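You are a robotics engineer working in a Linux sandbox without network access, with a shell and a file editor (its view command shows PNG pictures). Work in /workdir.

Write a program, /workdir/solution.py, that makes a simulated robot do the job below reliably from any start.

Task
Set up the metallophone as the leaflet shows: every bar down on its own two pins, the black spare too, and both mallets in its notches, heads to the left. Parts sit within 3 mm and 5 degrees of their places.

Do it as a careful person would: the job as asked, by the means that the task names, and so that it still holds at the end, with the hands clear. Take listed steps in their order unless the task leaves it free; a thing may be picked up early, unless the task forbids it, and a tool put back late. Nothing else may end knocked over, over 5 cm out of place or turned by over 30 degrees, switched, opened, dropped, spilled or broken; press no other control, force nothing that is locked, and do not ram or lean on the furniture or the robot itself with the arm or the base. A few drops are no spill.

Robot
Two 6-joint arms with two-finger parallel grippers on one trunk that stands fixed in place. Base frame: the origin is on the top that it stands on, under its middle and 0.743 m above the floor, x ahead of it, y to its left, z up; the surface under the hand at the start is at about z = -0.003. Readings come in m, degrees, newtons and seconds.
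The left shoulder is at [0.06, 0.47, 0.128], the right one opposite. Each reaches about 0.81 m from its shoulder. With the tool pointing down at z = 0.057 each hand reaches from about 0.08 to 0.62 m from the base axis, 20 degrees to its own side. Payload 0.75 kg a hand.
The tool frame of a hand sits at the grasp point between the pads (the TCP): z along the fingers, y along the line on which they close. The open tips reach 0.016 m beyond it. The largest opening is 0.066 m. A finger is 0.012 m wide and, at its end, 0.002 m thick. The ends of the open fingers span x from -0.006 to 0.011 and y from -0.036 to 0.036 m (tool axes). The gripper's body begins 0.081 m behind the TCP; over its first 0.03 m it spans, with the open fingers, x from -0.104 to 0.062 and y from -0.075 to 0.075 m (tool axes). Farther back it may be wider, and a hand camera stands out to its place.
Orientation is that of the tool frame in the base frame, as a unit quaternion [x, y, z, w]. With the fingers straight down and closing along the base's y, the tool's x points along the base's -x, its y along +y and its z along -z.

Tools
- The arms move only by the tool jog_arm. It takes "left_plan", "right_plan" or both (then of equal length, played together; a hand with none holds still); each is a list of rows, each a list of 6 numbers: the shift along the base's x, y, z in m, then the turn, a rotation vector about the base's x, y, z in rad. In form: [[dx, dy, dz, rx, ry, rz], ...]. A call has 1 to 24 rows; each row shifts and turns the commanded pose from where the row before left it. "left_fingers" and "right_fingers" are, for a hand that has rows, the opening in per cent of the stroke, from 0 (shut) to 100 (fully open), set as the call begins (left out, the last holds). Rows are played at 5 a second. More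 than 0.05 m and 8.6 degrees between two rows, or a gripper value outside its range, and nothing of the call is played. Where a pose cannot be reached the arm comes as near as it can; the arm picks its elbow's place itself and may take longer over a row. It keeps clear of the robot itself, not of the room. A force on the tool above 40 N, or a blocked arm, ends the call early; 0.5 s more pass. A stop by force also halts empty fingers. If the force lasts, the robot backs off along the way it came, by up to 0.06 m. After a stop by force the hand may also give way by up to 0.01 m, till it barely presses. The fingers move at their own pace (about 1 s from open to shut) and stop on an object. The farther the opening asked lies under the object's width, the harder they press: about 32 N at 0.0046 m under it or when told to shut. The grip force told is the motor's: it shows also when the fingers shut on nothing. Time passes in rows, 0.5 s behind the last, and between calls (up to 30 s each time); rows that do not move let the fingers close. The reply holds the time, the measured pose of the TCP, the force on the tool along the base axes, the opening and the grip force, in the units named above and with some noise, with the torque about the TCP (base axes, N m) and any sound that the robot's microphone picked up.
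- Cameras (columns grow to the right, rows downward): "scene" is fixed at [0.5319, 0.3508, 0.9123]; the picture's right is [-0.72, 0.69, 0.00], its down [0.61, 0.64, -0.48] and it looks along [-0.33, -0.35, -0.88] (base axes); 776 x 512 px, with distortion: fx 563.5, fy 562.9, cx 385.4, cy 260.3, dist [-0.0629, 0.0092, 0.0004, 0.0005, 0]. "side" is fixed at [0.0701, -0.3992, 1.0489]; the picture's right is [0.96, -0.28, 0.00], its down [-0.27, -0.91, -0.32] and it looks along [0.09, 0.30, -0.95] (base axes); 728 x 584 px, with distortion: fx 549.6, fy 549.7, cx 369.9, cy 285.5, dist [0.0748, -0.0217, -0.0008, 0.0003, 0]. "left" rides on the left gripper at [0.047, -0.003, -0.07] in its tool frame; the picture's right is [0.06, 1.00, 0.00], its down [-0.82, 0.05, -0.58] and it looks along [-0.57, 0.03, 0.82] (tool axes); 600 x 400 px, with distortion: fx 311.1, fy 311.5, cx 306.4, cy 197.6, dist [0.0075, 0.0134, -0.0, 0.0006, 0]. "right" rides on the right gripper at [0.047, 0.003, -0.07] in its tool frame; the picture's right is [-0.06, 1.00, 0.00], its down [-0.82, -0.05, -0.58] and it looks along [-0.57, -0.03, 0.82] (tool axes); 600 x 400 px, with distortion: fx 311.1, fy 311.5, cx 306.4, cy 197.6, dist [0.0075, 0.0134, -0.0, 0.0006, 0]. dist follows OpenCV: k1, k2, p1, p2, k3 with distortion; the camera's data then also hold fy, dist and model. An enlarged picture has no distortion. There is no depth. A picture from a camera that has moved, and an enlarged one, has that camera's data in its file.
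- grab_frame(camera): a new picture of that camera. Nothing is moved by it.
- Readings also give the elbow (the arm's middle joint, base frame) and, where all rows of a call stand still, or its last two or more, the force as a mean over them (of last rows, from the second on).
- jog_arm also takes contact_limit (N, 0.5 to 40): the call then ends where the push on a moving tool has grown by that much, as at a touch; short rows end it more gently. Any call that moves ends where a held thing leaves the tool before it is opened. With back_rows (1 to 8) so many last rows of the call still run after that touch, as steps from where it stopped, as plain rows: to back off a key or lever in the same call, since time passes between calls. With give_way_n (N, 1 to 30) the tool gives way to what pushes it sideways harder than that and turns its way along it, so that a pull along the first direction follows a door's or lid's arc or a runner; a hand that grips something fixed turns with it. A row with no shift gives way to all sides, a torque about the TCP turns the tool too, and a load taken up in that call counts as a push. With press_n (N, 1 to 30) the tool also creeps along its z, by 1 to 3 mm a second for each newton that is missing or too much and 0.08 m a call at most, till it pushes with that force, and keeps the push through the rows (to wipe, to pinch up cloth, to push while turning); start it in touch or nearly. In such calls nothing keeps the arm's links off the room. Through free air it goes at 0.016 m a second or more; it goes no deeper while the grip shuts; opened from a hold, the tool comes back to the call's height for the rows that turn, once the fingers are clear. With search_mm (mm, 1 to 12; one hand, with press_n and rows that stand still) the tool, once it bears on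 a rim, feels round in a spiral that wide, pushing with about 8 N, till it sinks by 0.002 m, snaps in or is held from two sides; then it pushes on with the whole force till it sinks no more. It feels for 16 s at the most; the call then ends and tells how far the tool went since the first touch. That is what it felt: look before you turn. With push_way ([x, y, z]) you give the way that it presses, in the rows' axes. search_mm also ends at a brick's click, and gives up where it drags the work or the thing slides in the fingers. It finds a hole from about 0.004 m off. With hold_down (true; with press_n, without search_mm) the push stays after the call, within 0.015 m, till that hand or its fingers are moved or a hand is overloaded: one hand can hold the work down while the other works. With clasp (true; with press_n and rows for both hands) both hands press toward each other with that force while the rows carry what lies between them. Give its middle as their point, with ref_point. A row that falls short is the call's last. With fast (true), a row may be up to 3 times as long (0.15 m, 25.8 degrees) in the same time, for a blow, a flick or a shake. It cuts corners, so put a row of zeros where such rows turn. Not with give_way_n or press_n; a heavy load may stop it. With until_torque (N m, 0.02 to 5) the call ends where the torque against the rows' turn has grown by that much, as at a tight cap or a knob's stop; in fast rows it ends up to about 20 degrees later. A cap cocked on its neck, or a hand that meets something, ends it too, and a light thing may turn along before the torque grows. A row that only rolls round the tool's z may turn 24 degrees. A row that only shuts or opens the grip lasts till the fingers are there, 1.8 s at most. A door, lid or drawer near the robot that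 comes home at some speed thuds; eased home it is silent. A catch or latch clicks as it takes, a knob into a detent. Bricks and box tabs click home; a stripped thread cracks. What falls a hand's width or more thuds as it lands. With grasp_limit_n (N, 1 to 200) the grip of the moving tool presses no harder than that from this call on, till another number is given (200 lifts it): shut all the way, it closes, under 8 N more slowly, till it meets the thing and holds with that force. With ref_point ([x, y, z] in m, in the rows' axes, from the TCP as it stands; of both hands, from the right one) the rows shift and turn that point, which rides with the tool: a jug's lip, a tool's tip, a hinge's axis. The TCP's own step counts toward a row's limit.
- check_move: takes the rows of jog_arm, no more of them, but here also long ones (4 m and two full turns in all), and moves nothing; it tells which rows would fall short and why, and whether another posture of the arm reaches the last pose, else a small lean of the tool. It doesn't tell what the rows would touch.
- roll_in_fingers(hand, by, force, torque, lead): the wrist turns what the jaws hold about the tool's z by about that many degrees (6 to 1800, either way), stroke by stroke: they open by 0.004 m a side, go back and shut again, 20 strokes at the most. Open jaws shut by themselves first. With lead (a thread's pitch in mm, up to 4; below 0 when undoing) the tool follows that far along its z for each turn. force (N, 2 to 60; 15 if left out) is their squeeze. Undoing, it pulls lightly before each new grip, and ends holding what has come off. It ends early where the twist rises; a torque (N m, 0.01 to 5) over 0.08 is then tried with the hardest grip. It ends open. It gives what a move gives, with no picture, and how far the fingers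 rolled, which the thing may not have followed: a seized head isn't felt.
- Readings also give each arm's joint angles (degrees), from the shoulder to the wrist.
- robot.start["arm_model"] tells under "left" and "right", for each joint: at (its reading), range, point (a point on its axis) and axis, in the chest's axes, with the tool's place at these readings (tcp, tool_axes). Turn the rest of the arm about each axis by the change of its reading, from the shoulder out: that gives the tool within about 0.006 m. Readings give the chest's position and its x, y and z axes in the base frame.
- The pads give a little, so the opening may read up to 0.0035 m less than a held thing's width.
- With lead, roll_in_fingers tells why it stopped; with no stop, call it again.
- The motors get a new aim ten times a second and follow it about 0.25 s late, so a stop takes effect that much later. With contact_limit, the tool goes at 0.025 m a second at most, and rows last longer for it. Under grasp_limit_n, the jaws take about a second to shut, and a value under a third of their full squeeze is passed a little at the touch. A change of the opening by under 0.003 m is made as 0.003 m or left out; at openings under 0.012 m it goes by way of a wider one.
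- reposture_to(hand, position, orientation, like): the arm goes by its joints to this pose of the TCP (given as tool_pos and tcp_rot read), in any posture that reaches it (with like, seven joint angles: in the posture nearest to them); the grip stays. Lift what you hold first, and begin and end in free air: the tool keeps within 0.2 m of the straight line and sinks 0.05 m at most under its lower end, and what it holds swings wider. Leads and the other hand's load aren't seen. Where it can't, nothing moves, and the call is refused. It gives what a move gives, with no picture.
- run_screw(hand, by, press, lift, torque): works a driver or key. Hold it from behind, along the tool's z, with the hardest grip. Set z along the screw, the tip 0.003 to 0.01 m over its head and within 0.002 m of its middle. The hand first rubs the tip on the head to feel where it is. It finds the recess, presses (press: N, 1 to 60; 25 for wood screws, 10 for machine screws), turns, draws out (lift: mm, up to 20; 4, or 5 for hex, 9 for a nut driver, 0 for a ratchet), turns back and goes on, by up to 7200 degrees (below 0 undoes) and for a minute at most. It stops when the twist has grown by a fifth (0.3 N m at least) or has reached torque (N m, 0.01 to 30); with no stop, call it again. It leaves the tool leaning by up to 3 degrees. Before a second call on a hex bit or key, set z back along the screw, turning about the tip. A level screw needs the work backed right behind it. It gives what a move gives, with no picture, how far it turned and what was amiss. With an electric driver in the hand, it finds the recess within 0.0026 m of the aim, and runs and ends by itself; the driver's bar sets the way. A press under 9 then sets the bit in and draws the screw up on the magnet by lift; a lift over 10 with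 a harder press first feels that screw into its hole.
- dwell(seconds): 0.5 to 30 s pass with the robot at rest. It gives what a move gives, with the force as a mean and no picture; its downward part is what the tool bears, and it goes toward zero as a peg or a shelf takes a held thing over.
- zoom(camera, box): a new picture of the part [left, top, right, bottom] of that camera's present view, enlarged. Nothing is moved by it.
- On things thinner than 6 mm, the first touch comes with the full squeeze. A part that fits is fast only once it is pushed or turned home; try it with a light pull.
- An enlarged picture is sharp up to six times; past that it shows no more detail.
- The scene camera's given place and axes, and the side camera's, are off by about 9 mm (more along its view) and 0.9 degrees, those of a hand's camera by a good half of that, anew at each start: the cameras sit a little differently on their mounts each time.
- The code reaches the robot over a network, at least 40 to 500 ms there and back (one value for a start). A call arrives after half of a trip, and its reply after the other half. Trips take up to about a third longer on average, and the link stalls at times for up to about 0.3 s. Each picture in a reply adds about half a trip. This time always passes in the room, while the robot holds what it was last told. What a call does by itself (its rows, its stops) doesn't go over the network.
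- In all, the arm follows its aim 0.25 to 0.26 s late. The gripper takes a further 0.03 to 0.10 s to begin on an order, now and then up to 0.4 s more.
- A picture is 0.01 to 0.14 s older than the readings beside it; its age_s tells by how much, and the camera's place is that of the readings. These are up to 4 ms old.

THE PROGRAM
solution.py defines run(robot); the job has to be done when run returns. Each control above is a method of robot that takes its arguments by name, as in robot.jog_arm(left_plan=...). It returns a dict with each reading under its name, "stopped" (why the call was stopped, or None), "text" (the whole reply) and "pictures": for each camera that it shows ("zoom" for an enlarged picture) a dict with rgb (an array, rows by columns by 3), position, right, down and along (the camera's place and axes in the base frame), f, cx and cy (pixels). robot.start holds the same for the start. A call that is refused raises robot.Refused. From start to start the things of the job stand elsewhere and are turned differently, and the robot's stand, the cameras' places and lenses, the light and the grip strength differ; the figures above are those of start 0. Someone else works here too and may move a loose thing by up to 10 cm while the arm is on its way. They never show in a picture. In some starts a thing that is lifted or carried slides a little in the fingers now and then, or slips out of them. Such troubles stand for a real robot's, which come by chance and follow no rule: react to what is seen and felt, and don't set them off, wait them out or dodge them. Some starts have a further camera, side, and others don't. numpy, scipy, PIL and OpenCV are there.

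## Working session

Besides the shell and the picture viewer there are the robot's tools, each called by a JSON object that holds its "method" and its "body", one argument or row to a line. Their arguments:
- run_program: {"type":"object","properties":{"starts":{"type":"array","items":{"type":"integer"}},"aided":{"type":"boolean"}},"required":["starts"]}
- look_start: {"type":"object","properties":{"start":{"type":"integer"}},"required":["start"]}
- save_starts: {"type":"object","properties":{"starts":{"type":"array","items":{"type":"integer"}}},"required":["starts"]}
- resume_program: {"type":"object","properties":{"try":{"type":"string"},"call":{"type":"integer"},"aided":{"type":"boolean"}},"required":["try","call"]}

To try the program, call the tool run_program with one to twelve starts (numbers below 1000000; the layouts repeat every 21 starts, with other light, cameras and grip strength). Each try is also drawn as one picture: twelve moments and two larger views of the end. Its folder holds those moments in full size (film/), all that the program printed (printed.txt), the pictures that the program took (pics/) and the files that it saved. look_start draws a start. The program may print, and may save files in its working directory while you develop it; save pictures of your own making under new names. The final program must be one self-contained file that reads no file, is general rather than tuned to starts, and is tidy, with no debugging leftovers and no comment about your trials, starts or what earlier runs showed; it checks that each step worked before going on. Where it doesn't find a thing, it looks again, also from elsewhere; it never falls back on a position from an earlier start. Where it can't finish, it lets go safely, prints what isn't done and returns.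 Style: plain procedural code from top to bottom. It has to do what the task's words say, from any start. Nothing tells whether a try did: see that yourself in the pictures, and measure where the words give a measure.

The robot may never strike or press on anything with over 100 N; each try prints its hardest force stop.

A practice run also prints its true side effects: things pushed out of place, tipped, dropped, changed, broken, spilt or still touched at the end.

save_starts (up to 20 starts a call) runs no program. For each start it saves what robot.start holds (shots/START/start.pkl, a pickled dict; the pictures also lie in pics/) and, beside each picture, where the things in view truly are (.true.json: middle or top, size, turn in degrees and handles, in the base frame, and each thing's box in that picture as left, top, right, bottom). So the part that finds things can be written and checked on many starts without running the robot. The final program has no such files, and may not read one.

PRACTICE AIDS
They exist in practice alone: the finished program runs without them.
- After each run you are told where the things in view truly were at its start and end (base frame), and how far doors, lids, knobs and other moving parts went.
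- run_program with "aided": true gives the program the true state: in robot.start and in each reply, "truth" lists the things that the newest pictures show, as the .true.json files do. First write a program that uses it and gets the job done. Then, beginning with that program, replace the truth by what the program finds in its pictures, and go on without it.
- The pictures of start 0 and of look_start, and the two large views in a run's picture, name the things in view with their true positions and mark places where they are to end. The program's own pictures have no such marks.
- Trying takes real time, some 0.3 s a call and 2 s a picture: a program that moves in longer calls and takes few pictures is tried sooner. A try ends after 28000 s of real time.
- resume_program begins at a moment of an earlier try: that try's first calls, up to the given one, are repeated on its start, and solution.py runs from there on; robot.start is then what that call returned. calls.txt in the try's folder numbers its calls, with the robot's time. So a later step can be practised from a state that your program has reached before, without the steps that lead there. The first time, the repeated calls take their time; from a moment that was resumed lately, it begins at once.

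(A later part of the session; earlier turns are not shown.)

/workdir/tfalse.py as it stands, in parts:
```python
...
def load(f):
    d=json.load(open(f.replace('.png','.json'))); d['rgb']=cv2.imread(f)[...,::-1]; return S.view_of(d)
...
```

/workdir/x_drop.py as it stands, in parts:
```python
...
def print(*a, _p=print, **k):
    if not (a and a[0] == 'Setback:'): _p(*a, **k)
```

View /workdir/ends0.png

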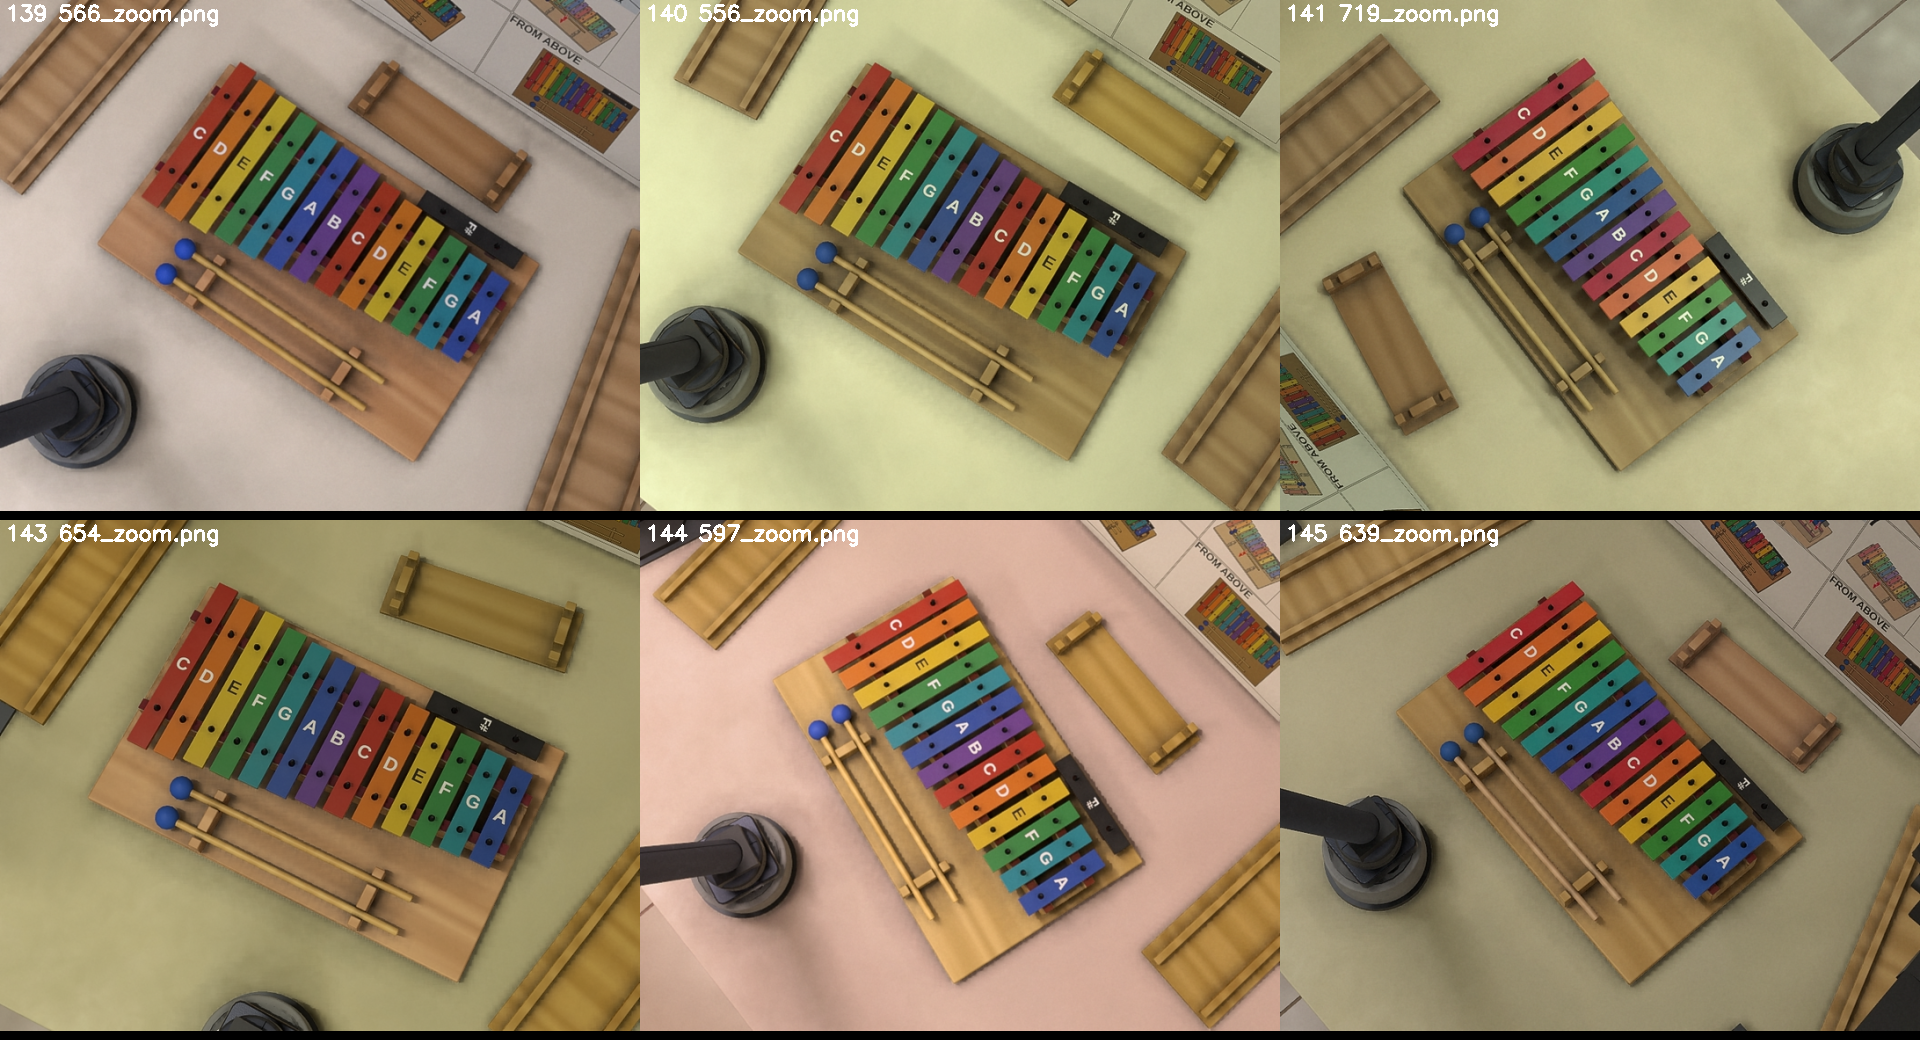

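View /workdir/ends1.png

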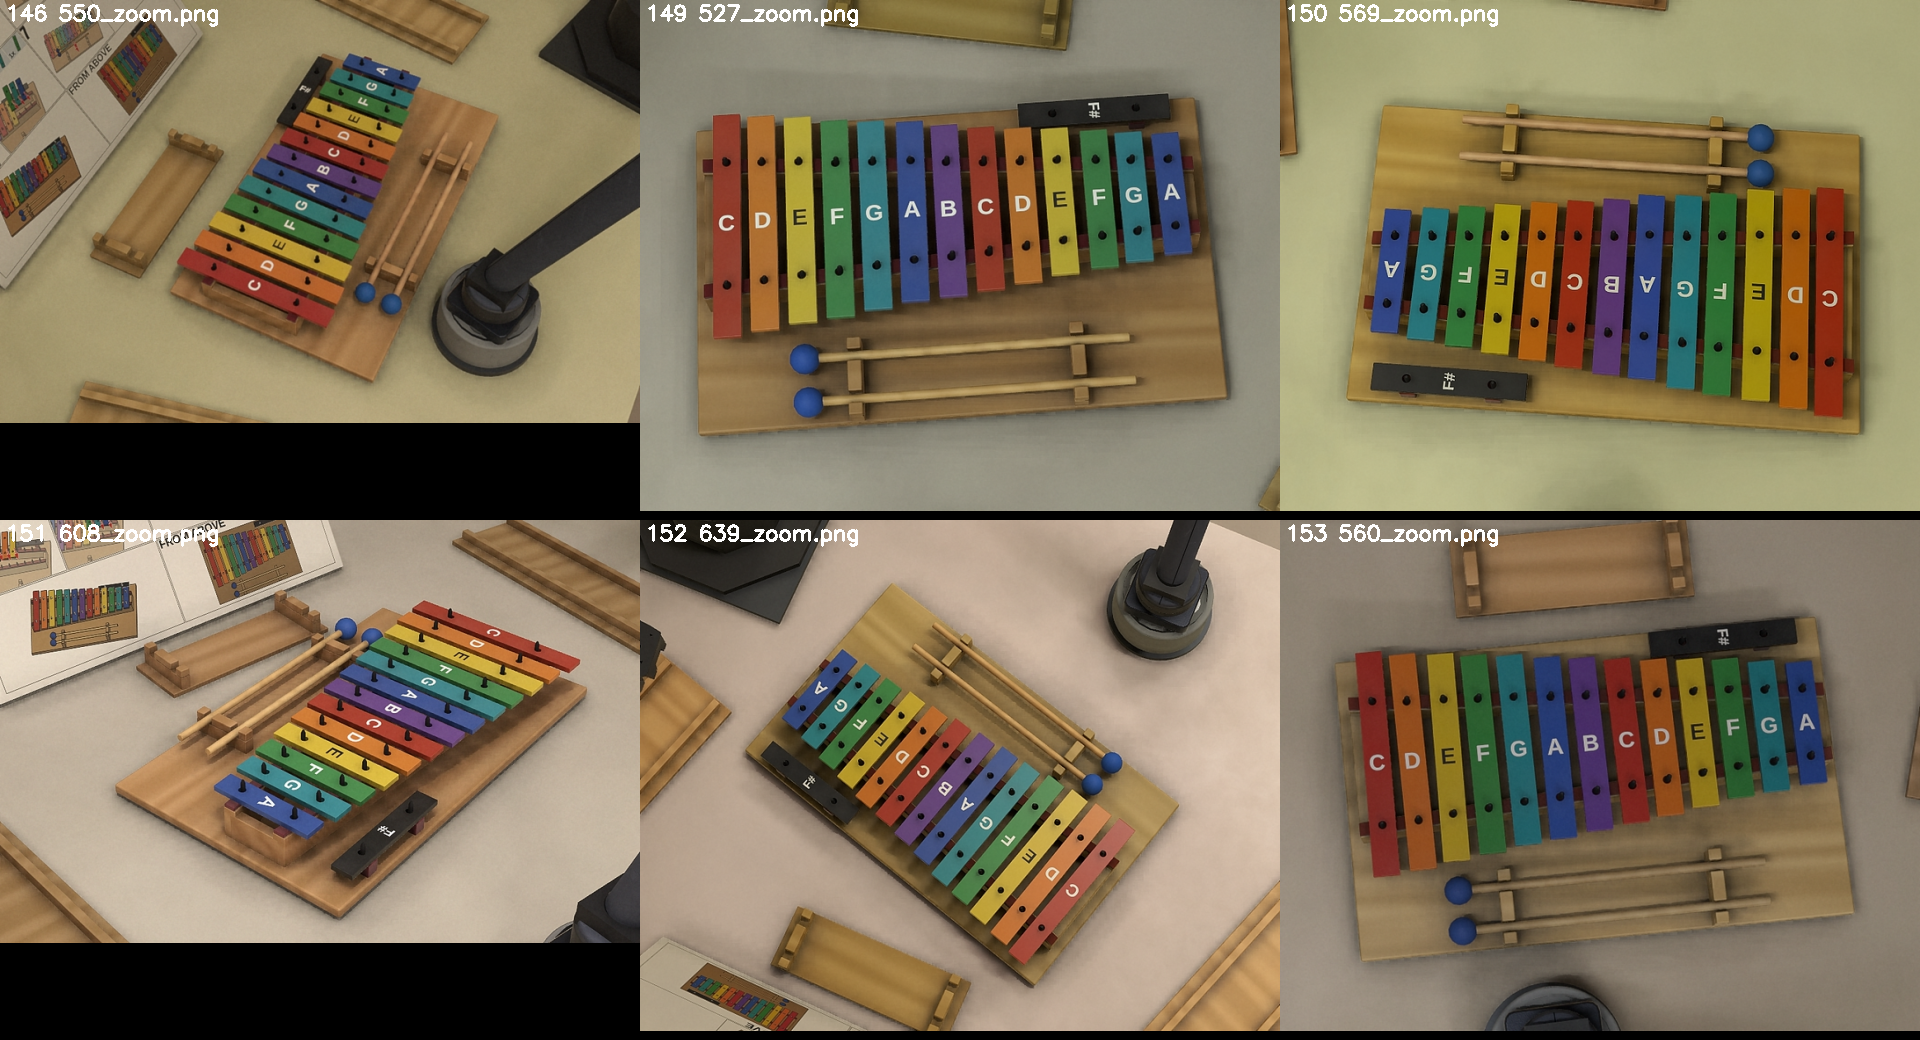

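```bash
cd /workdir && ls runs | tail -5; ls runs/051* | head -40; cat ends.py
```

```text
051_start149
051_start150
051_start151
051_start152
051_start153
runs/051_start139:
calls.txt
film
film.png
pics
printed.txt
solution.py

runs/051_start140:
calls.txt
film
film.png
pics
printed.txt
solution.py

runs/051_start141:
calls.txt
film
film.png
pics
printed.txt
solution.py

runs/051_start143:
calls.txt
film
film.png
pics
printed.txt
solution.py

runs/051_start144:
calls.txt
film
film.png
pics
printed.txt
solution.py

import sys,glob,cv2,numpy as np
run=sys.argv[1]; ims=[]
for d in sorted(glob.glob(f'runs/{run}_start*')):
    f=sorted(glob.glob(d+'/pics/*zoom.png'))[-1]
    im=cv2.imread(f); s=min(640/im.shape[1],520/im.shape[0]); im=cv2.resize(im,None,fx=s,fy=s,interpolation=cv2.INTER_AREA)
    c=np.zeros((520,640,3),np.uint8); c[:im.shape[0],:im.shape[1]]=im[:520,:640]
    cv2.putText(c,d.split('start')[1]+' '+f.split('/')[-1],(5,20),0,0.7,(255,255,255),2); ims.append(c)
for k in range(0,len(ims),6):
    g=ims[k:k+6]; g+=[np.zeros_like(g[0])]*(6-len(g))
    cv2.imwrite(f'ends{k//6}.png',np.vstack([np.hstack(g[:3]),np.hstack(g[3:])]))
```

```bash
cd /workdir && cat runs/051_start141/printed.txt | head -80; grep -n "not where it was" -B32 -A22 solution.py
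```

```text
Setback: the frame is not where it was
Setback: the frame is not where it was
Setback: the frame is not where it was
Setback: the frame is not where it was
The metallophone is set up.
1110-    """Fits the frame in a hand's picture and corrects the arm's offsets by it; tells whether the frame was there.
1111-
1112-    One pin is like the next, so after a long move the fit has to beat those that are one pin off.
1113-    """
1114-    covers = [] if arm.held is None else placed(arm.held.shape, inv(arm.mount) @ arm.grip)
1115-    for part in job.parts:
1116-        if part.rest is None and part is not arm.held and part.score >= SURE and over_frame(job, part.T, 0):
1117-            covers += placed(part.shape, inv(view.T) @ part.T)
1118-    T, shape, cov = inv(view.T) @ job.frame, scenery(job), doubt(3, 0.8, inv(job.frame) @ tool_pose(arm))
1119-    near, wide = (3.5, 6) if arm.adrift else (scale, 3)
1120-    fit = fit_frame(view, T, shape, cov * near ** 2, covers)
1121-    if fit.support < 0.72:
1122-        rival, lead = fit_frame(view, T, shape, cov * wide ** 2, covers), 0.18 if fit.off < 1 and not arm.adrift else 0.1
1123-        fit = rival if rival.merit > fit.merit + lead and rival.support > 0.62 and rival.count > 30 else fit
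1124-    if scale >= 1:
1125-        rivals = [fit_frame(view, fit.T @ pose((step * MM, 0, 0)), shape, cov / 2, covers) for step in (-PITCH, PITCH)]
1126-        rival = max(rivals, key=lambda rival: rival.merit)
1127-        least = max(fit.count, 30 if fit.wrong > rival.wrong + 0.4 else 60)
1128-        fit = rival if rival.merit > fit.merit + 0.08 and rival.support > 0.62 and rival.count > least else fit
1129-    plain = fit.support > 0.85 and fit.count > 150
1130-    if fit.support < (0.62 if arm.adrift else 0.45) or fit.count < 30 * arm.adrift or (fit.off > 6 and not plain):
1131-        return False
1132-    view.T, arm.adrift = job.frame @ inv(fit.T), False
1133-    arm.offset = solve_joints(arm, view.T @ inv(arm.mount), arm.joints + arm.offset) - arm.joints
1134-    if fit.support > 0.7:
1135-        arm.known.append((arm.joints, arm.offset, min(fit.count, 200)))
1136-    return True
1137-
1138-
1139-def need_frame(job, arm, view, scale):
1140-    if not sight_frame(job, arm, view, scale):
1141-        job.frame_in_doubt = True
1142:        raise Setback('the frame is not where it was')
1143-
1144-
1145-def sight_fingers(arm, view):
1146-    """Finds how the camera sits on the hand by where it shows the empty fingers."""
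1147-    view.hidden[:] = 0
1148-    cov = doubt(np.array([4, 3.5, 6]), 0.4, arm.told_mount)
1149-    arm.finger_fits.append(fit_pose(view, inv(arm.told_mount), finger_outline(arm.width), cov))
1150-    best = max(fit.support for fit in arm.finger_fits)
1151-    errors = [twist_of(inv(fit.T @ arm.told_mount)) for fit in arm.finger_fits if fit.support >= 0.8 * best]
1152-    arm.mount = arm.told_mount @ twist(np.median(errors, 0))
1153-    view.T = tool_pose(arm) @ arm.mount
1154-    hide_fingers(view, arm.mount, arm.width)
1155-
1156-
1157-def anchor(job):
1158-    """Shifts the frame to where the arms' readings have it, since these err less than a picture from afar."""
1159-    arms = [arm for arm in job.arms if arm.known]
1160-    misses = [tool_at(arm, joints)[0] - tool_at(arm, joints + offset)[0] for arm in arms for joints, offset, _ in arm.known]
1161-    shift = np.mean(misses, 0)[:3, 3] * [1, 1, 0]
1162-    job.frame = shifted(job.frame, shift)
1163-    for arm in arms:
1164-        arm.known = [(joints, solve_joints(arm, shifted(tool_at(arm, joints + offset)[0], shift), joints) - joints, weight)
--
1681-        if joints_for(arm, side, 9 * DEG) is not None and room_for_hand(job, side[None])[0] > 0.02:
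1682-            view = look_from(job, arm, side, mallet)
1683-            found = spot(job, view, around(T, 0.25), mallet, T[2, 3])
1684-            sights += [(view.T[:3, 3], seen) for thing, seen, score in found if thing is mallet and score > 0.5]
1685-        if len(sights) == 2:
1686-            fit = fit_part(job, view, mallet, crossing(sights), (1, 2, 2), (1, 1, 0.5), 3)
1687-            mallet.T = level(fit.T) if fit.found else T
1688-            return
1689-
1690-
1691-def note_seat(job, part, T):
1692-    """Counts a part as seated if this pose has it down in its seat, and tells whether it does."""
1693-    miss = moved(inv(job.frame @ part.seat) @ T, part.keys) - part.keys
1694-    seated = norm(miss[:, :2] / part.play).max() < 1 and np.abs(miss[:, 2]).max() < 3.5 * MM
1695-    if seated:
1696-        rest = inv(job.frame) @ T
1697-        part.rest = flat(*rest[:2, 3], part.seat[2, 3], yaw_of(rest))
1698-    return seated
1699-
1700-
1701-def sight_seated(job, view, part):
1702-    """Tells whether a seated part still shows in its seat, and notes how it lies within its play there."""
1703-    fit = fit_part(job, view, part, job.frame @ part.rest, (1, 1 if part.is_bar else 2.5, 0.2), (0.2, 0.2, 0.8))
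1704-    return fit.found and note_seat(job, part, fit.T)
1705-
1706-
1707-def inspect(job, part, move):
1708-    """Looks at a part from above and brings what is known of it up to date."""
1709-    view = hover_over(job, part, move)
1710-    if not sight_part(job, view, part):
1711-        part.ruled_out.append(part.T[:2, 3])
1712-        part.score, part.strayed_from = 0.0, part.T if part.strayed_from is None else part.strayed_from
1713:        raise Setback('the %s is not where it was seen' % part.name)
1714-    if part.is_bar:
1715-        read_letter(view, part)
1716-    if not to_be_turned(part):
1717-        note_seat(job, part, part.T)
1718-    for other in job.parts:
1719-        if other is not part and other.rest is not None and gap_between(job.frame @ other.rest, part, part.T) < 0.06:
1720-            sight_seated(job, view, other)
1721-
1722-
1723-def holds(arm, part):
1724-    return part.width - part.sinks < arm.width < part.width + 0.5 * MM
1725-
1726-
1727-def line_up(job, part, move):
1728-    """Brings the open fingers right over a part, look by look; tells whether they got there."""
1729-    arm, poised = move.arm, shifted(move.grip, UP * (part.thick + DEPTH + 0.012))
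1730-    start = above(arm, part.T @ move.grip)
1731-    if norm(step_between(tool_pose(arm), start) * [1, 1, 0, 0.1, 0.1, 0.1]) > 0.035:
1732-        travel(arm, start, 0)
1733-    jog(arm, np.zeros((1, 6)), move.opening)
1734-    for attempt in range(7):
1735-        come_down(arm, part.T @ poised)
```

View /workdir/runs/051_start141/film.png

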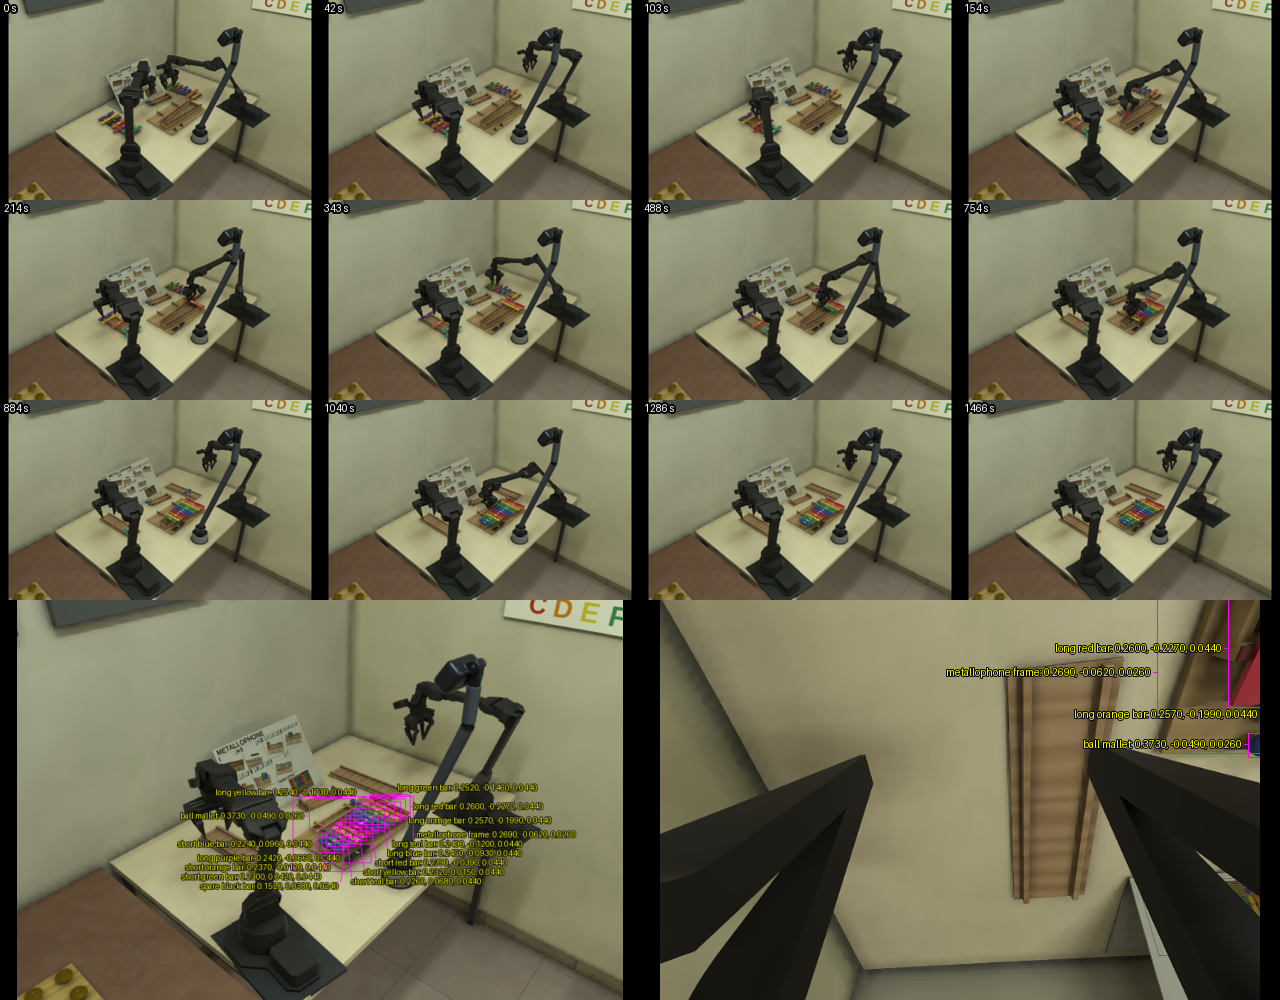

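```bash
cd /workdir && head -5 runs/051_start141/calls.txt; wc -l runs/051_start141/calls.txt; ls runs/051_start141/pics | grep png | sed 's/.png//' | awk -F_ '{ if ($2!=p) printf "%s_%s ", $1,$2; p=$2 }'; echo; grep -n "frame_in_doubt" solution.py; grep -n "need_frame" solution.py; sed -n '/^def run/,$p' solution.py
```

```text
1 2.7 s jog_arm
2 5.9 s jog_arm
3 6.0 s grab_frame
4 13.3 s jog_arm
5 13.4 s grab_frame
659 runs/051_start141/calls.txt
000_left 000_right 000_scene 000_side 007_left 016_right 025_left 081_right 143_left 165_right 219_left 242_right 302_left 327_right 354_left 381_right 461_left 490_right 513_side 515_right 569_side 571_left 578_right 600_side 602_left 610_right 616_side 618_right 641_side 643_left 650_right 672_side 674_left 681_right 687_side 689_right 718_side 719_zoom 
1050:    if not job.frame_in_doubt:
1083:            job.frame, job.frame_in_doubt = flat(*T[:2, 3], 0, yaw_of(T)), False
1141:        job.frame_in_doubt = True
1184:        job.frame_in_doubt, job.misled, arm.offset, arm.known = True, job.misled + 1, np.zeros(6), []
1854:    job.frame_in_doubt = True
2015:    if job.frame_in_doubt:
2104:                          parts=leaflet_steps(), frame=None, frame_shape=frame_shape(), frame_in_doubt=True, misled=0,
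1139:def need_frame(job, arm, view, scale):
1654:        need_frame(job, arm, view, 1)
1797:    need_frame(job, arm, view, scale)
def run(robot):
    cameras = [camera for camera in ('side', 'scene') if camera in robot.start['pictures']]
    cameras.sort(key=lambda camera: robot.start['pictures'][camera]['along'][2])
    job = SimpleNamespace(robot=robot, arms=[make_arm(robot, 'left'), make_arm(robot, 'right')], cameras=cameras,
                          parts=leaflet_steps(), frame=None, frame_shape=frame_shape(), frame_in_doubt=True, misled=0,
                          touched=False)
    for part in job.parts:
        part.grips = grips_for(part)
    attempt(job, get_ready)
    for camera in cameras:
        note_places(job, aligned(job, view_of(robot.start['pictures'][camera])), job.parts[0])
    for part in job.parts:
        set_up(job, part)
    for _ in range(5):
        attempt(job, stand_clear)
        job.touched = not attempt(job, review)
        for part in job.parts:
            set_up(job, part)
            if off_centre(part, 1.6 * MM):
                attempt(job, centre, part)
                set_up(job, part)
        if not job.touched:
            break
    if not any(attempt(job, stand_clear) for _ in range(3)):
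        attempt(job, give_up_load)
    missing = [part.name for part in job.parts if part.rest is None or part.face_down or off_centre(part, 3 * MM)]
    print('Not done: ' + ', '.join(missing) if missing else 'The metallophone is set up.')
```

```bash
cd /workdir && ls shots | head -50; ls shots/15 shots/15/pics; python3 - <<'E'
import json,glob
f=glob.glob('shots/15/pics/*scene*.true.json')[0]
d=json.load(open(f))
print(json.dumps(d)[:3500])
E
```

```text
0
1
10
11
12
13
14
15
16
17
18
19
2
20
3
4
5
6
7
8
9
shots/15:
pics
start.pkl

shots/15/pics:
000_left.json
000_left.png
000_left.true.json
000_right.json
000_right.png
000_right.true.json
000_scene.json
000_scene.png
000_scene.true.json
000_side.json
000_side.png
000_side.true.json
{"time_s": 0.0, "things": [{"name": "metallophone frame", "centre": [0.269, -0.062, 0.026], "size": [0.38, 0.236, 0.058], "yaw": 97.0, "tilt": 0, "foot_top_z": [-0.003, 0.055], "box": [343, 167, 531, 319]}, {"name": "long red bar", "centre": [0.398, 0.305, 0.016], "size": [0.02, 0.172, 0.005], "yaw": 10.0, "tilt": 0, "foot_top_z": [0.013, 0.018], "box": [238, 340, 297, 449]}, {"name": "long orange bar", "centre": [0.398, -0.34, 0.016], "size": [0.02, 0.165, 0.005], "yaw": 10.0, "tilt": 0, "foot_top_z": [0.013, 0.018], "box": [421, 113, 446, 164]}, {"name": "long yellow bar", "centre": [0.531, 0.328, 0.016], "size": [0.02, 0.159, 0.005], "yaw": 10.0, "tilt": 0, "foot_top_z": [0.013, 0.018], "box": [149, 325, 212, 421]}, {"name": "long green bar", "centre": [0.576, -0.308, 0.016], "size": [0.02, 0.152, 0.005], "yaw": 10.0, "tilt": 0, "foot_top_z": [0.013, 0.018], "box": [344, 103, 363, 130]}, {"name": "long teal bar", "centre": [0.31, 0.29, 0.016], "size": [0.02, 0.146, 0.005], "yaw": 10.0, "tilt": 0, "foot_top_z": [0.013, 0.018], "box": [306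, 360, 352, 456]}, {"name": "long blue bar", "centre": [0.487, -0.324, 0.016], "size": [0.02, 0.139, 0.005], "yaw": 10.0, "tilt": 0, "foot_top_z": [0.013, 0.018], "box": [378, 110, 400, 153]}, {"name": "long purple bar", "centre": [0.576, 0.335, 0.016], "size": [0.02, 0.133, 0.005], "yaw": 10.0, "tilt": 0, "foot_top_z": [0.013, 0.018], "box": [125, 325, 182, 405]}, {"name": "short red bar", "centre": [0.531, -0.316, 0.016], "size": [0.02, 0.126, 0.005], "yaw": 10.0, "tilt": 0, "foot_top_z": [0.013, 0.018], "box": [358, 108, 382, 147]}, {"name": "short orange bar", "centre": [0.443, 0.313, 0.016], "size": [0.02, 0.12, 0.005], "yaw": 10.0, "tilt": 0, "foot_top_z": [0.013, 0.018], "box": [215, 347, 262, 424]}, {"name": "short yellow bar", "centre": [0.354, -0.348, 0.016], "size": [0.02, 0.113, 0.005], "yaw": 10.0, "tilt": 0, "foot_top_z": [0.013, 0.018], "box": [446, 123, 465, 159]}, {"name": "short green bar", "centre": [0.62, -0.301, 0.016], "size": [0.02, 0.107, 0.005], "yaw": 10.0, "tilt": 0, "foot_top_z": [0.013, 0.018], "box": [325, 105, 340, 117]}, {"name": "short teal bar", "centre": [0.354, 0.298, 0.016], "size": [0.02, 0.1, 0.005], "yaw": 10.0, "tilt": 0, "foot_top_z": [0.013, 0.018], "box": [280, 366, 318, 432]}, {"name": "short blue bar", "centre": [0.443, -0.332, 0.016], "size": [0.02, 0.094, 0.005], "yaw": 10.0, "tilt": 0, "foot_top_z": [0.013, 0.018], "box": [402, 120, 421, 148]}, {"name": "spare black bar", "centre": [0.487, 0.32, 0.016], "size": [0.02, 0.114, 0.005], "yaw": 10.0, "tilt": 0, "foot_top_z": [0.013, 0.018], "box": [186, 342, 233, 413]}, {"name": "ball mallet", "centre": [0.486, -0.095, 0.019], "size": [0.244, 0.022, 0.022], "yaw": -92.0, "tilt": 9, "foot_top_z": [0.006, 0.031], "box": [304, 158, 372, 243]}]}
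```

```bash
cd /workdir && python3 - <<'E'
import cv2,glob,numpy as np
d='runs/051_start141/pics/'
ims=[]
for n in (511,512,567,568,598,599,614,615,639,640,670,671,685,686,717):
    f=glob.glob(d+'%03d_*.png'%n)[0]
    im=cv2.resize(cv2.imread(f),(480,320))
    cv2.putText(im,f.split('/')[-1],(5,20),0,0.7,(255,255,255),2); ims.append(im)
ims+=[np.zeros_like(ims[0])]*(16-len(ims))
cv2.imwrite('m141.png',np.vstack([np.hstack(ims[k:k+4]) for k in range(0,16,4)]))
E
sed -n 1640,1660p solution.py; sed -n 1785,1860p solution.py; sed -n 2000,2098p solution.py
```

```text
        strains = [max(wrist_strain(taker, T @ move.grip), wrist_strain(giver, T @ OVER @ inv(giver.grip))) for T in meetings]
        if min(strains) < np.inf:
            return meetings[np.argmin(strains)], move
    raise Setback('the hands cannot pass the %s' % bar.name)


# ---------------------------------------------------------------- taking and setting down

def look_from(job, arm, T, part):
    """Takes a picture of a part from a tool pose, and places it by the frame if that is there."""
    take_turn(job, arm)
    travel(arm, T)
    view = look(arm)
    if over_frame(job, part.T, 0):
        need_frame(job, arm, view, 1)
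    return view


def lookout(move, T, ahead):
    """The pose of the hand above its grip on a part at T, as far ahead toward its camera as the arm allows."""
    for share in (1, 0.5, 0):
    go(arm, T, 0.005, settle=0)
    if off_shoulder(arm, T) is not T:
        go(arm, off_shoulder(arm, T), 0.005, settle=0)
    rise(arm)


def watch(job, arm, scale):
    """Where the held part is, seen together with the frame."""
    if not holds(arm, arm.held):
        raise Setback('the %s has left the fingers' % arm.held.name)
    view = look(arm)
    sight_load(job, arm, view, scale)
    need_frame(job, arm, view, scale)
    return tool_pose(arm) @ arm.grip


def let_go(arm, opening):
    part, arm.held = arm.held, None
    part.T = level(tool_pose(arm) @ arm.grip)
    arm.move.grip = inv(part.T) @ tool_pose(arm)
    jog(arm, np.zeros((3, 6)), opening)
    draw_up(arm)


def slip_in(job, arm, goal):
    """Lowers the held part from right above its seat; tells whether the seat has taken it, and lifts it off if not.

    A round stick that is well past the corner of its notch drops in by itself.
    """
    part = arm.held
    for _ in range(2):
        go(arm, shifted(goal, UP * (part.entry - 7 * MM)) @ inv(arm.grip), 0.003)
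        aside, heights = misfit(part, watch(job, arm, 0.6), goal)
        if aside < 2.5 * MM and heights.max() < part.entry - 3.5 * MM:
            go(arm, shifted(tool_pose(arm), -UP * (heights.mean() + 0.5 * MM)), 0.003, settle=2)
            return True
        if not part.is_bar and aside < 3.5 * MM and heights.min() < 2.5 * MM and heights.max() < 5.7 * MM:
            return True
        if aside > 2 * MM or (not part.is_bar and np.ptp(heights) > 4.5 * MM):
            break
    go(arm, shifted(tool_pose(arm), UP * (part.entry + 8 * MM - heights.min())), 0.005)
    watch(job, arm, 1)
    return False


def held_amiss(arm):
    """Whether the load has swung far in the fingers, or is a mallet that they hold just where it has to lie in a notch.

    More of a swing is put up with after other grips have failed.
    """
    part = arm.held
    at_notch = not part.is_bar and np.abs(part.keys[:, 1] - moved(inv(arm.grip), TIP)[1]).min() < 0.012
    return at_notch or abs((arm.move.grip @ arm.grip)[2, 1]) > 0.3 + 0.1 * len(part.missed)


def seat_load(job, arm, seat):
    """Steers the held part till its keys are right above their seats, and sets it down; a new try swings it a little."""
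    part, goal, swings = arm.held, seat, cycle((0.35, -0.35, 0, 0.7, -0.7))
    for attempt in range(12):
        if held_amiss(arm):
            arm.move.tries = 2
            raise Setback('the %s has to be taken anew' % part.name)
        come_down(arm, shifted(goal, UP * (part.entry + 4.5 * MM)) @ inv(arm.grip), 0.85 if attempt else 1.0)
        aside, heights = misfit(part, watch(job, arm, 0.4 if attempt else 0.7), goal)
        lined_up = aside < (1.3 + 0.06 * attempt) * MM and np.ptp(heights) < (3 if part.is_bar else 6) * MM
        if lined_up and heights.mean() < part.entry + 0.009:
            if slip_in(job, arm, goal):
                return let_go(arm, part.release)
            goal = seat @ flat(0, 0, 0, next(swings) * DEG)
    job.frame_in_doubt = True
    raise Setback('the %s does not go into its seat' % part.name)


def lay_down(job, arm, T):
    """Lowers the hand over a place on the frame's board till it or its load touches, and lets go."""
    go(arm, shifted(T, UP * (BOARD * MM + 0.03 - lowest_point(arm, T))), settle=3)
    take_turn(job, arm)
    travel(arm, lookout(move, goal, 0.016 * part.is_bar))
    watch(job, arm, 1)
    if move.seating:
        seat_load(job, arm, goal)
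        inspect(job, part, move)
    else:
        lay_down(job, arm, goal @ move.grip)


def get_ready(job, part=None):
    """Frees the hands of other parts and of a grip that has failed twice, and settles where the frame and the arms are."""
    for arm in job.arms:
        if arm.held is not None and (arm.held is not part or arm.move.tries >= 2):
            put_back(job, arm)
    if job.frame_in_doubt:
        locate_frame(job)
    for arm in job.arms:
        if arm.adrift:
            calibrate(job, arm)


def advance(job, part):
    """One go at a part, from whatever state the last one has left."""
    get_ready(job, part)
    if all(arm.held is None for arm in job.arms):
        fetch(job, part)
    for arm in job.arms:
        if arm.held is part:
            arm.move.tries += 1
            return deliver(job, turn_over(job, arm) if to_be_turned(part) else arm)


def attempt(job, step, *details):
    """Runs a step and tells whether it went through."""
    try:
        step(job, *details)
        return True
    except (Setback, job.robot.Refused) as trouble:
        print('Setback:', trouble)
        note_losses(job)
        return False


def set_up(job, part):
    for _ in range(9):
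        if part.rest is None and part.goes < 20:
            part.goes += 1
            attempt(job, advance, part)


def centre(job, part):
    """Draws a mallet that lies in its notches along them to its place."""
    get_ready(job, part)
    along, shift, part.T = job.frame[:3, 0], (part.seat - part.rest)[0, 3], job.frame @ part.rest
    move = best_move(job, part, part.T, [part.T])
    if move is None:
        raise Setback('the %s is out of reach' % part.name)
    arm, part.rest = move.arm, None
    hover_over(job, part, move)
    grasp(job, part, move)
    goal = shifted(tool_pose(arm), shift * along + 1.5 * MM * UP)
    for _ in range(5):
        go(arm, goal, 0.002)
        if abs((goal - tool_pose(arm))[:3, 3] @ along) < 0.6 * MM:
            break
    let_go(arm, part.release)
    inspect(job, part, move)


def off_centre(part, limit):
    return not part.is_bar and part.rest is not None and abs((part.seat - part.rest)[0, 3]) > limit


def stand_clear(job):
    for arm in job.arms:
        if arm.held is not None:
            put_back(job, arm)
    for arm in job.arms:
        park(arm)


def review(job):
    """Looks over the whole instrument; a part that doesn't show in its seat is to be looked at closely again."""
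    locate_frame(job)
    stand_clear(job)
    doubted = [part for part in job.parts if part.rest is not None]
    for camera in job.cameras:
        wide = view_of(job.robot.start['pictures'][camera])
        corners = project(wide, moved(inv(wide.T) @ job.frame, list(product((-0.22, 0.22), (-0.15, 0.15), (0, 0.06)))))
        box = np.clip([corners.min(0), corners.max(0)], 0, wide.size - 1).astype(int).ravel().tolist()
        view = aligned(job, view_of(job.robot.zoom(camera=camera, box=box)['pictures']['zoom']))
        doubted = [part for part in doubted if not sight_seated(job, view, part)]
        if not doubted:
            return
    get_ready(job)
    for part in doubted:
        part.T, part.rest = job.frame @ part.rest, None
Traceback (most recent call last):
  File "<stdin>", line 5, in <module>
IndexError: list index out of range
```

View /workdir/m141.png

```text
The path /workdir/m141.png does not exist. Please provide a valid path.
```

```bash
cd /workdir && python3 - <<'E'
import cv2,glob,numpy as np
fs=sorted(glob.glob('runs/051_start141/pics/*.png'))
ims=[]
for i,f in enumerate(fs):
    if 'side' in f and 'side' not in fs[i-1] and i>10:
        for g in fs[i-2:i]:
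            im=cv2.resize(cv2.imread(g),(480,320))
            cv2.putText(im,g.split('/')[-1],(5,20),0,0.7,(255,255,255),2); ims.append(im)
print(len(ims))
ims+=[np.zeros_like(ims[0])]*(16-len(ims))
cv2.imwrite('m141.png',np.vstack([np.hstack(ims[k:k+4]) for k in range(0,16,4)]))
E
```

```text
16
```

View /workdir/m141.png

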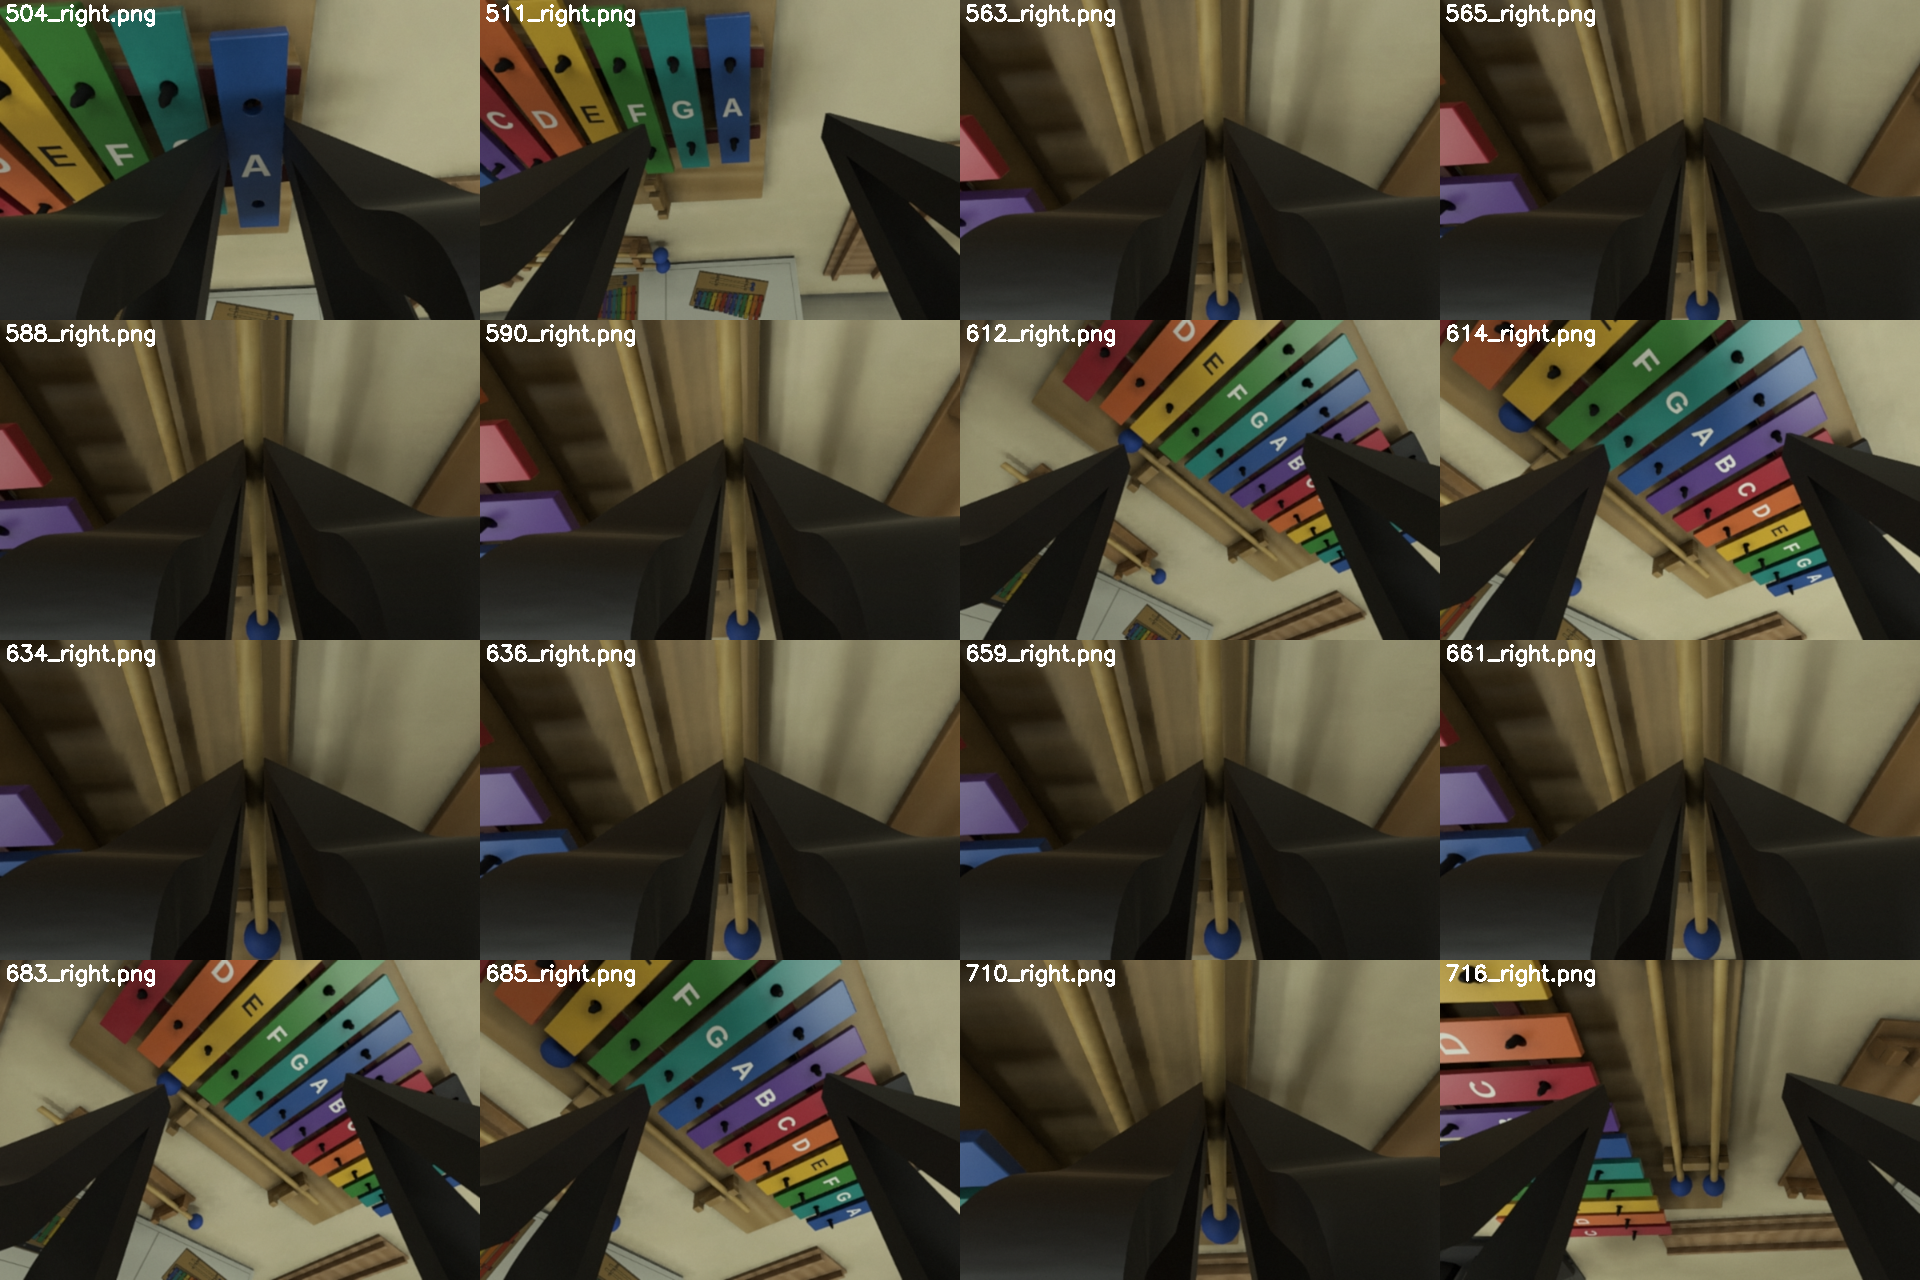

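```bash
cd /workdir && ls src; cat build.py; grep -n "^def " solution.py | sed -n 1,110p | tr '\n' ' '
```

```text
a_head.py
b_model.py
c_track.py
d_arm.py
e_find.py
f_sight.py
g_plan.py
h_job.py
z_debug.py
import glob,sys
s=''.join(open(f).read() for f in sorted(glob.glob('/workdir/src/[a-y]_*.py')))
if len(sys.argv)>1 and sys.argv[1]=='debug':
    d=open('/workdir/src/z_debug.py').read()
    if len(sys.argv)>2: d=d.replace('ONLY = None','ONLY = '+sys.argv[2])
    if len(sys.argv)>3: d=d.replace('LIMIT = 6','LIMIT = '+sys.argv[3])
    if len(sys.argv)>4:
        import pickle,base64,zlib
        run,call=sys.argv[4].split('@'); L=pickle.load(open(glob.glob(f'/workdir/runs/{run}*/log.pkl')[0],'rb'))
        blob=base64.b64encode(zlib.compress(pickle.dumps(dict(call=int(call),state=L['states'][int(call)],start=L['start']))))
        d=d.replace('RESUME = None','import base64, zlib; RESUME = pickle.loads(zlib.decompress(base64.b64decode(%r)))'%blob)
    import os
    if os.environ.get('EXTRA'): d+=open(os.environ['EXTRA']).read()
    s+=d
compile(s,'solution.py','exec'); open('/workdir/solution.py','w').write(s); print(len(s.splitlines()),'lines')
17:def pose(position=(0, 0, 0), rotation=None): 25:def turn(vector): 29:def turn_of(R): 33:def flat(x, y, z, yaw=0.0): 37:def inv(T): 41:def moved(T, points): 45:def shifted(T, shift): 49:def rolled(T, degrees): 54:def level(T): 60:def yaw_of(T): 64:def wrap(angle): 68:def unit(v): 72:def dot(a, b): 76:def norm(v): 80:def twist(d): 85:def twist_of(T): 89:def carry(T): 97:def doubt(shift, tilt, about=None): 121:def solid(kind, centre, half, colour, trust=1.0, slant=0.0, taper=1.0): 130:def block(x, y, half_x, half_y, foot, top, colour, trust, slant=0.0): 134:def placed(shape, T, trust=1.0): 138:def distance_to(shape, points): 149:def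 bar_shape(colour, length): 156:def mallet_shape(): 162:def pin_shape(x, y, foot): 167:def frame_shape(): 186:def finger_outline(width): 197:def on_axis(*places): 201:def make_part(name, seat, **facts): 211:def make_bar(name, colour, letter, length, seat, yaw): 218:def make_mallet(name, side): 225:def leaflet_steps(): 243:def tone(rgb): 248:def view_of(picture): 259:def project(view, points): 269:def sample(image, pixels): 276:def in_sight(view, pixels, margin=3): 282:def outline(s): 317:def first_hit(solids, rays, skip): 335:def edge_points(view, T, shape, others, ground): 378:def some_of(edges, chosen): 382:def agreement(steps, edges): 390:def find_edges(view, edges, reach): 411:def edge_slopes(view, T, edges): 419:def search_pose(view, T, cov, edges, widest): 448:def refine_pose(view, T, T0, cov, edges_at): 466:def merit_of(fit): 470:def fit_pose(view, T0, shape, cov, others=(), ground='table'): 489:def hide_fingers(view, mount, width): 515:def make_arm(robot, name): 534:def note_readings(arm, reply): 540:def tool_at(arm, joints): 552:def tool_pose(arm): 556:def step_between(A, B): 561:def solve_joints(arm, T, joints): 573:def wrist_of(arm, T): 578:def stretch(arm, T): 582:def elbow_out(arm, T): 589:def within_limits(arm, joints, margin): 593:def joints_for(arm, T, margin=2 * DEG): 604:def jog(arm, rows, opening=None): 616:def play_and_sag(arm, joints): 622:def aim_for(arm, joints, side): 628:def line(arm, start, end, bow=0.0, turn_midway=False): 639:def rows_along(poses, pace, least=2): 651:def play_rows(arm, rows, settle, opening=None): 659:def take_up(arm, side): 666:def joints_near(arm, T): 674:def go(arm, T, pace=0.012, settle=4): 684:def come_down(arm, T, gain=1.0): 696:def lowest_point(arm, T): 701:def off_shoulder(arm, T): 709:def lifted(arm, T, height=TRAVEL,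 like=()): 725:def above(arm, T): 730:def rise(arm, height=TRAVEL, settle=0): 736:def likely_offset(arm, joints): 744:def travel(arm, T, settle=4): 771:def stance(arm, azimuth, radius, height, lean=0): 778:def park(arm): 784:def look(arm): 799:def top_view(view, tones, area, height, step): 809:def strips(top, centres, yaws, across, along): 816:def apart(places, scores, distance, count): 825:def bar_signs(top, centres, yaws, along, width): 841:def bar_pattern(length, along): 854:def colour_misfit(tones, colour, white): 864:def white_of(view): 871:def ink_on(view, T): 882:def letter_way(view, T, bar): 896:def find_bars(view, area, bars, height, width=BAR_WIDTH): 944:def best_claims(found, distance): 959:def gap_between(T, other, place): 965:def find_mallets(view, area, mallets, height): 995:def find_frame(view, area, shape): 1028:def around(T, reach): 1032:def scenery(job, but=None): 1038:def over_frame(job, T, margin): 1042:def take_turn(job, arm): 1048:def aligned(job, view): 1057:def all_views(job, near=None): 1077:def locate_frame(job): 1090:def wrong_colour(view, shape, covers): 1102:def fit_frame(view, T, shape, cov, covers): 1109:def sight_frame(job, arm, view, scale): 1139:def need_frame(job, arm, view, scale): 1145:def sight_fingers(arm, view): 1157:def anchor(job): 1169:def calibrate(job, arm): 1188:def vacant(job, part, T): 1198:def spot(job, view, area, part, height, width=BAR_WIDTH): 
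```

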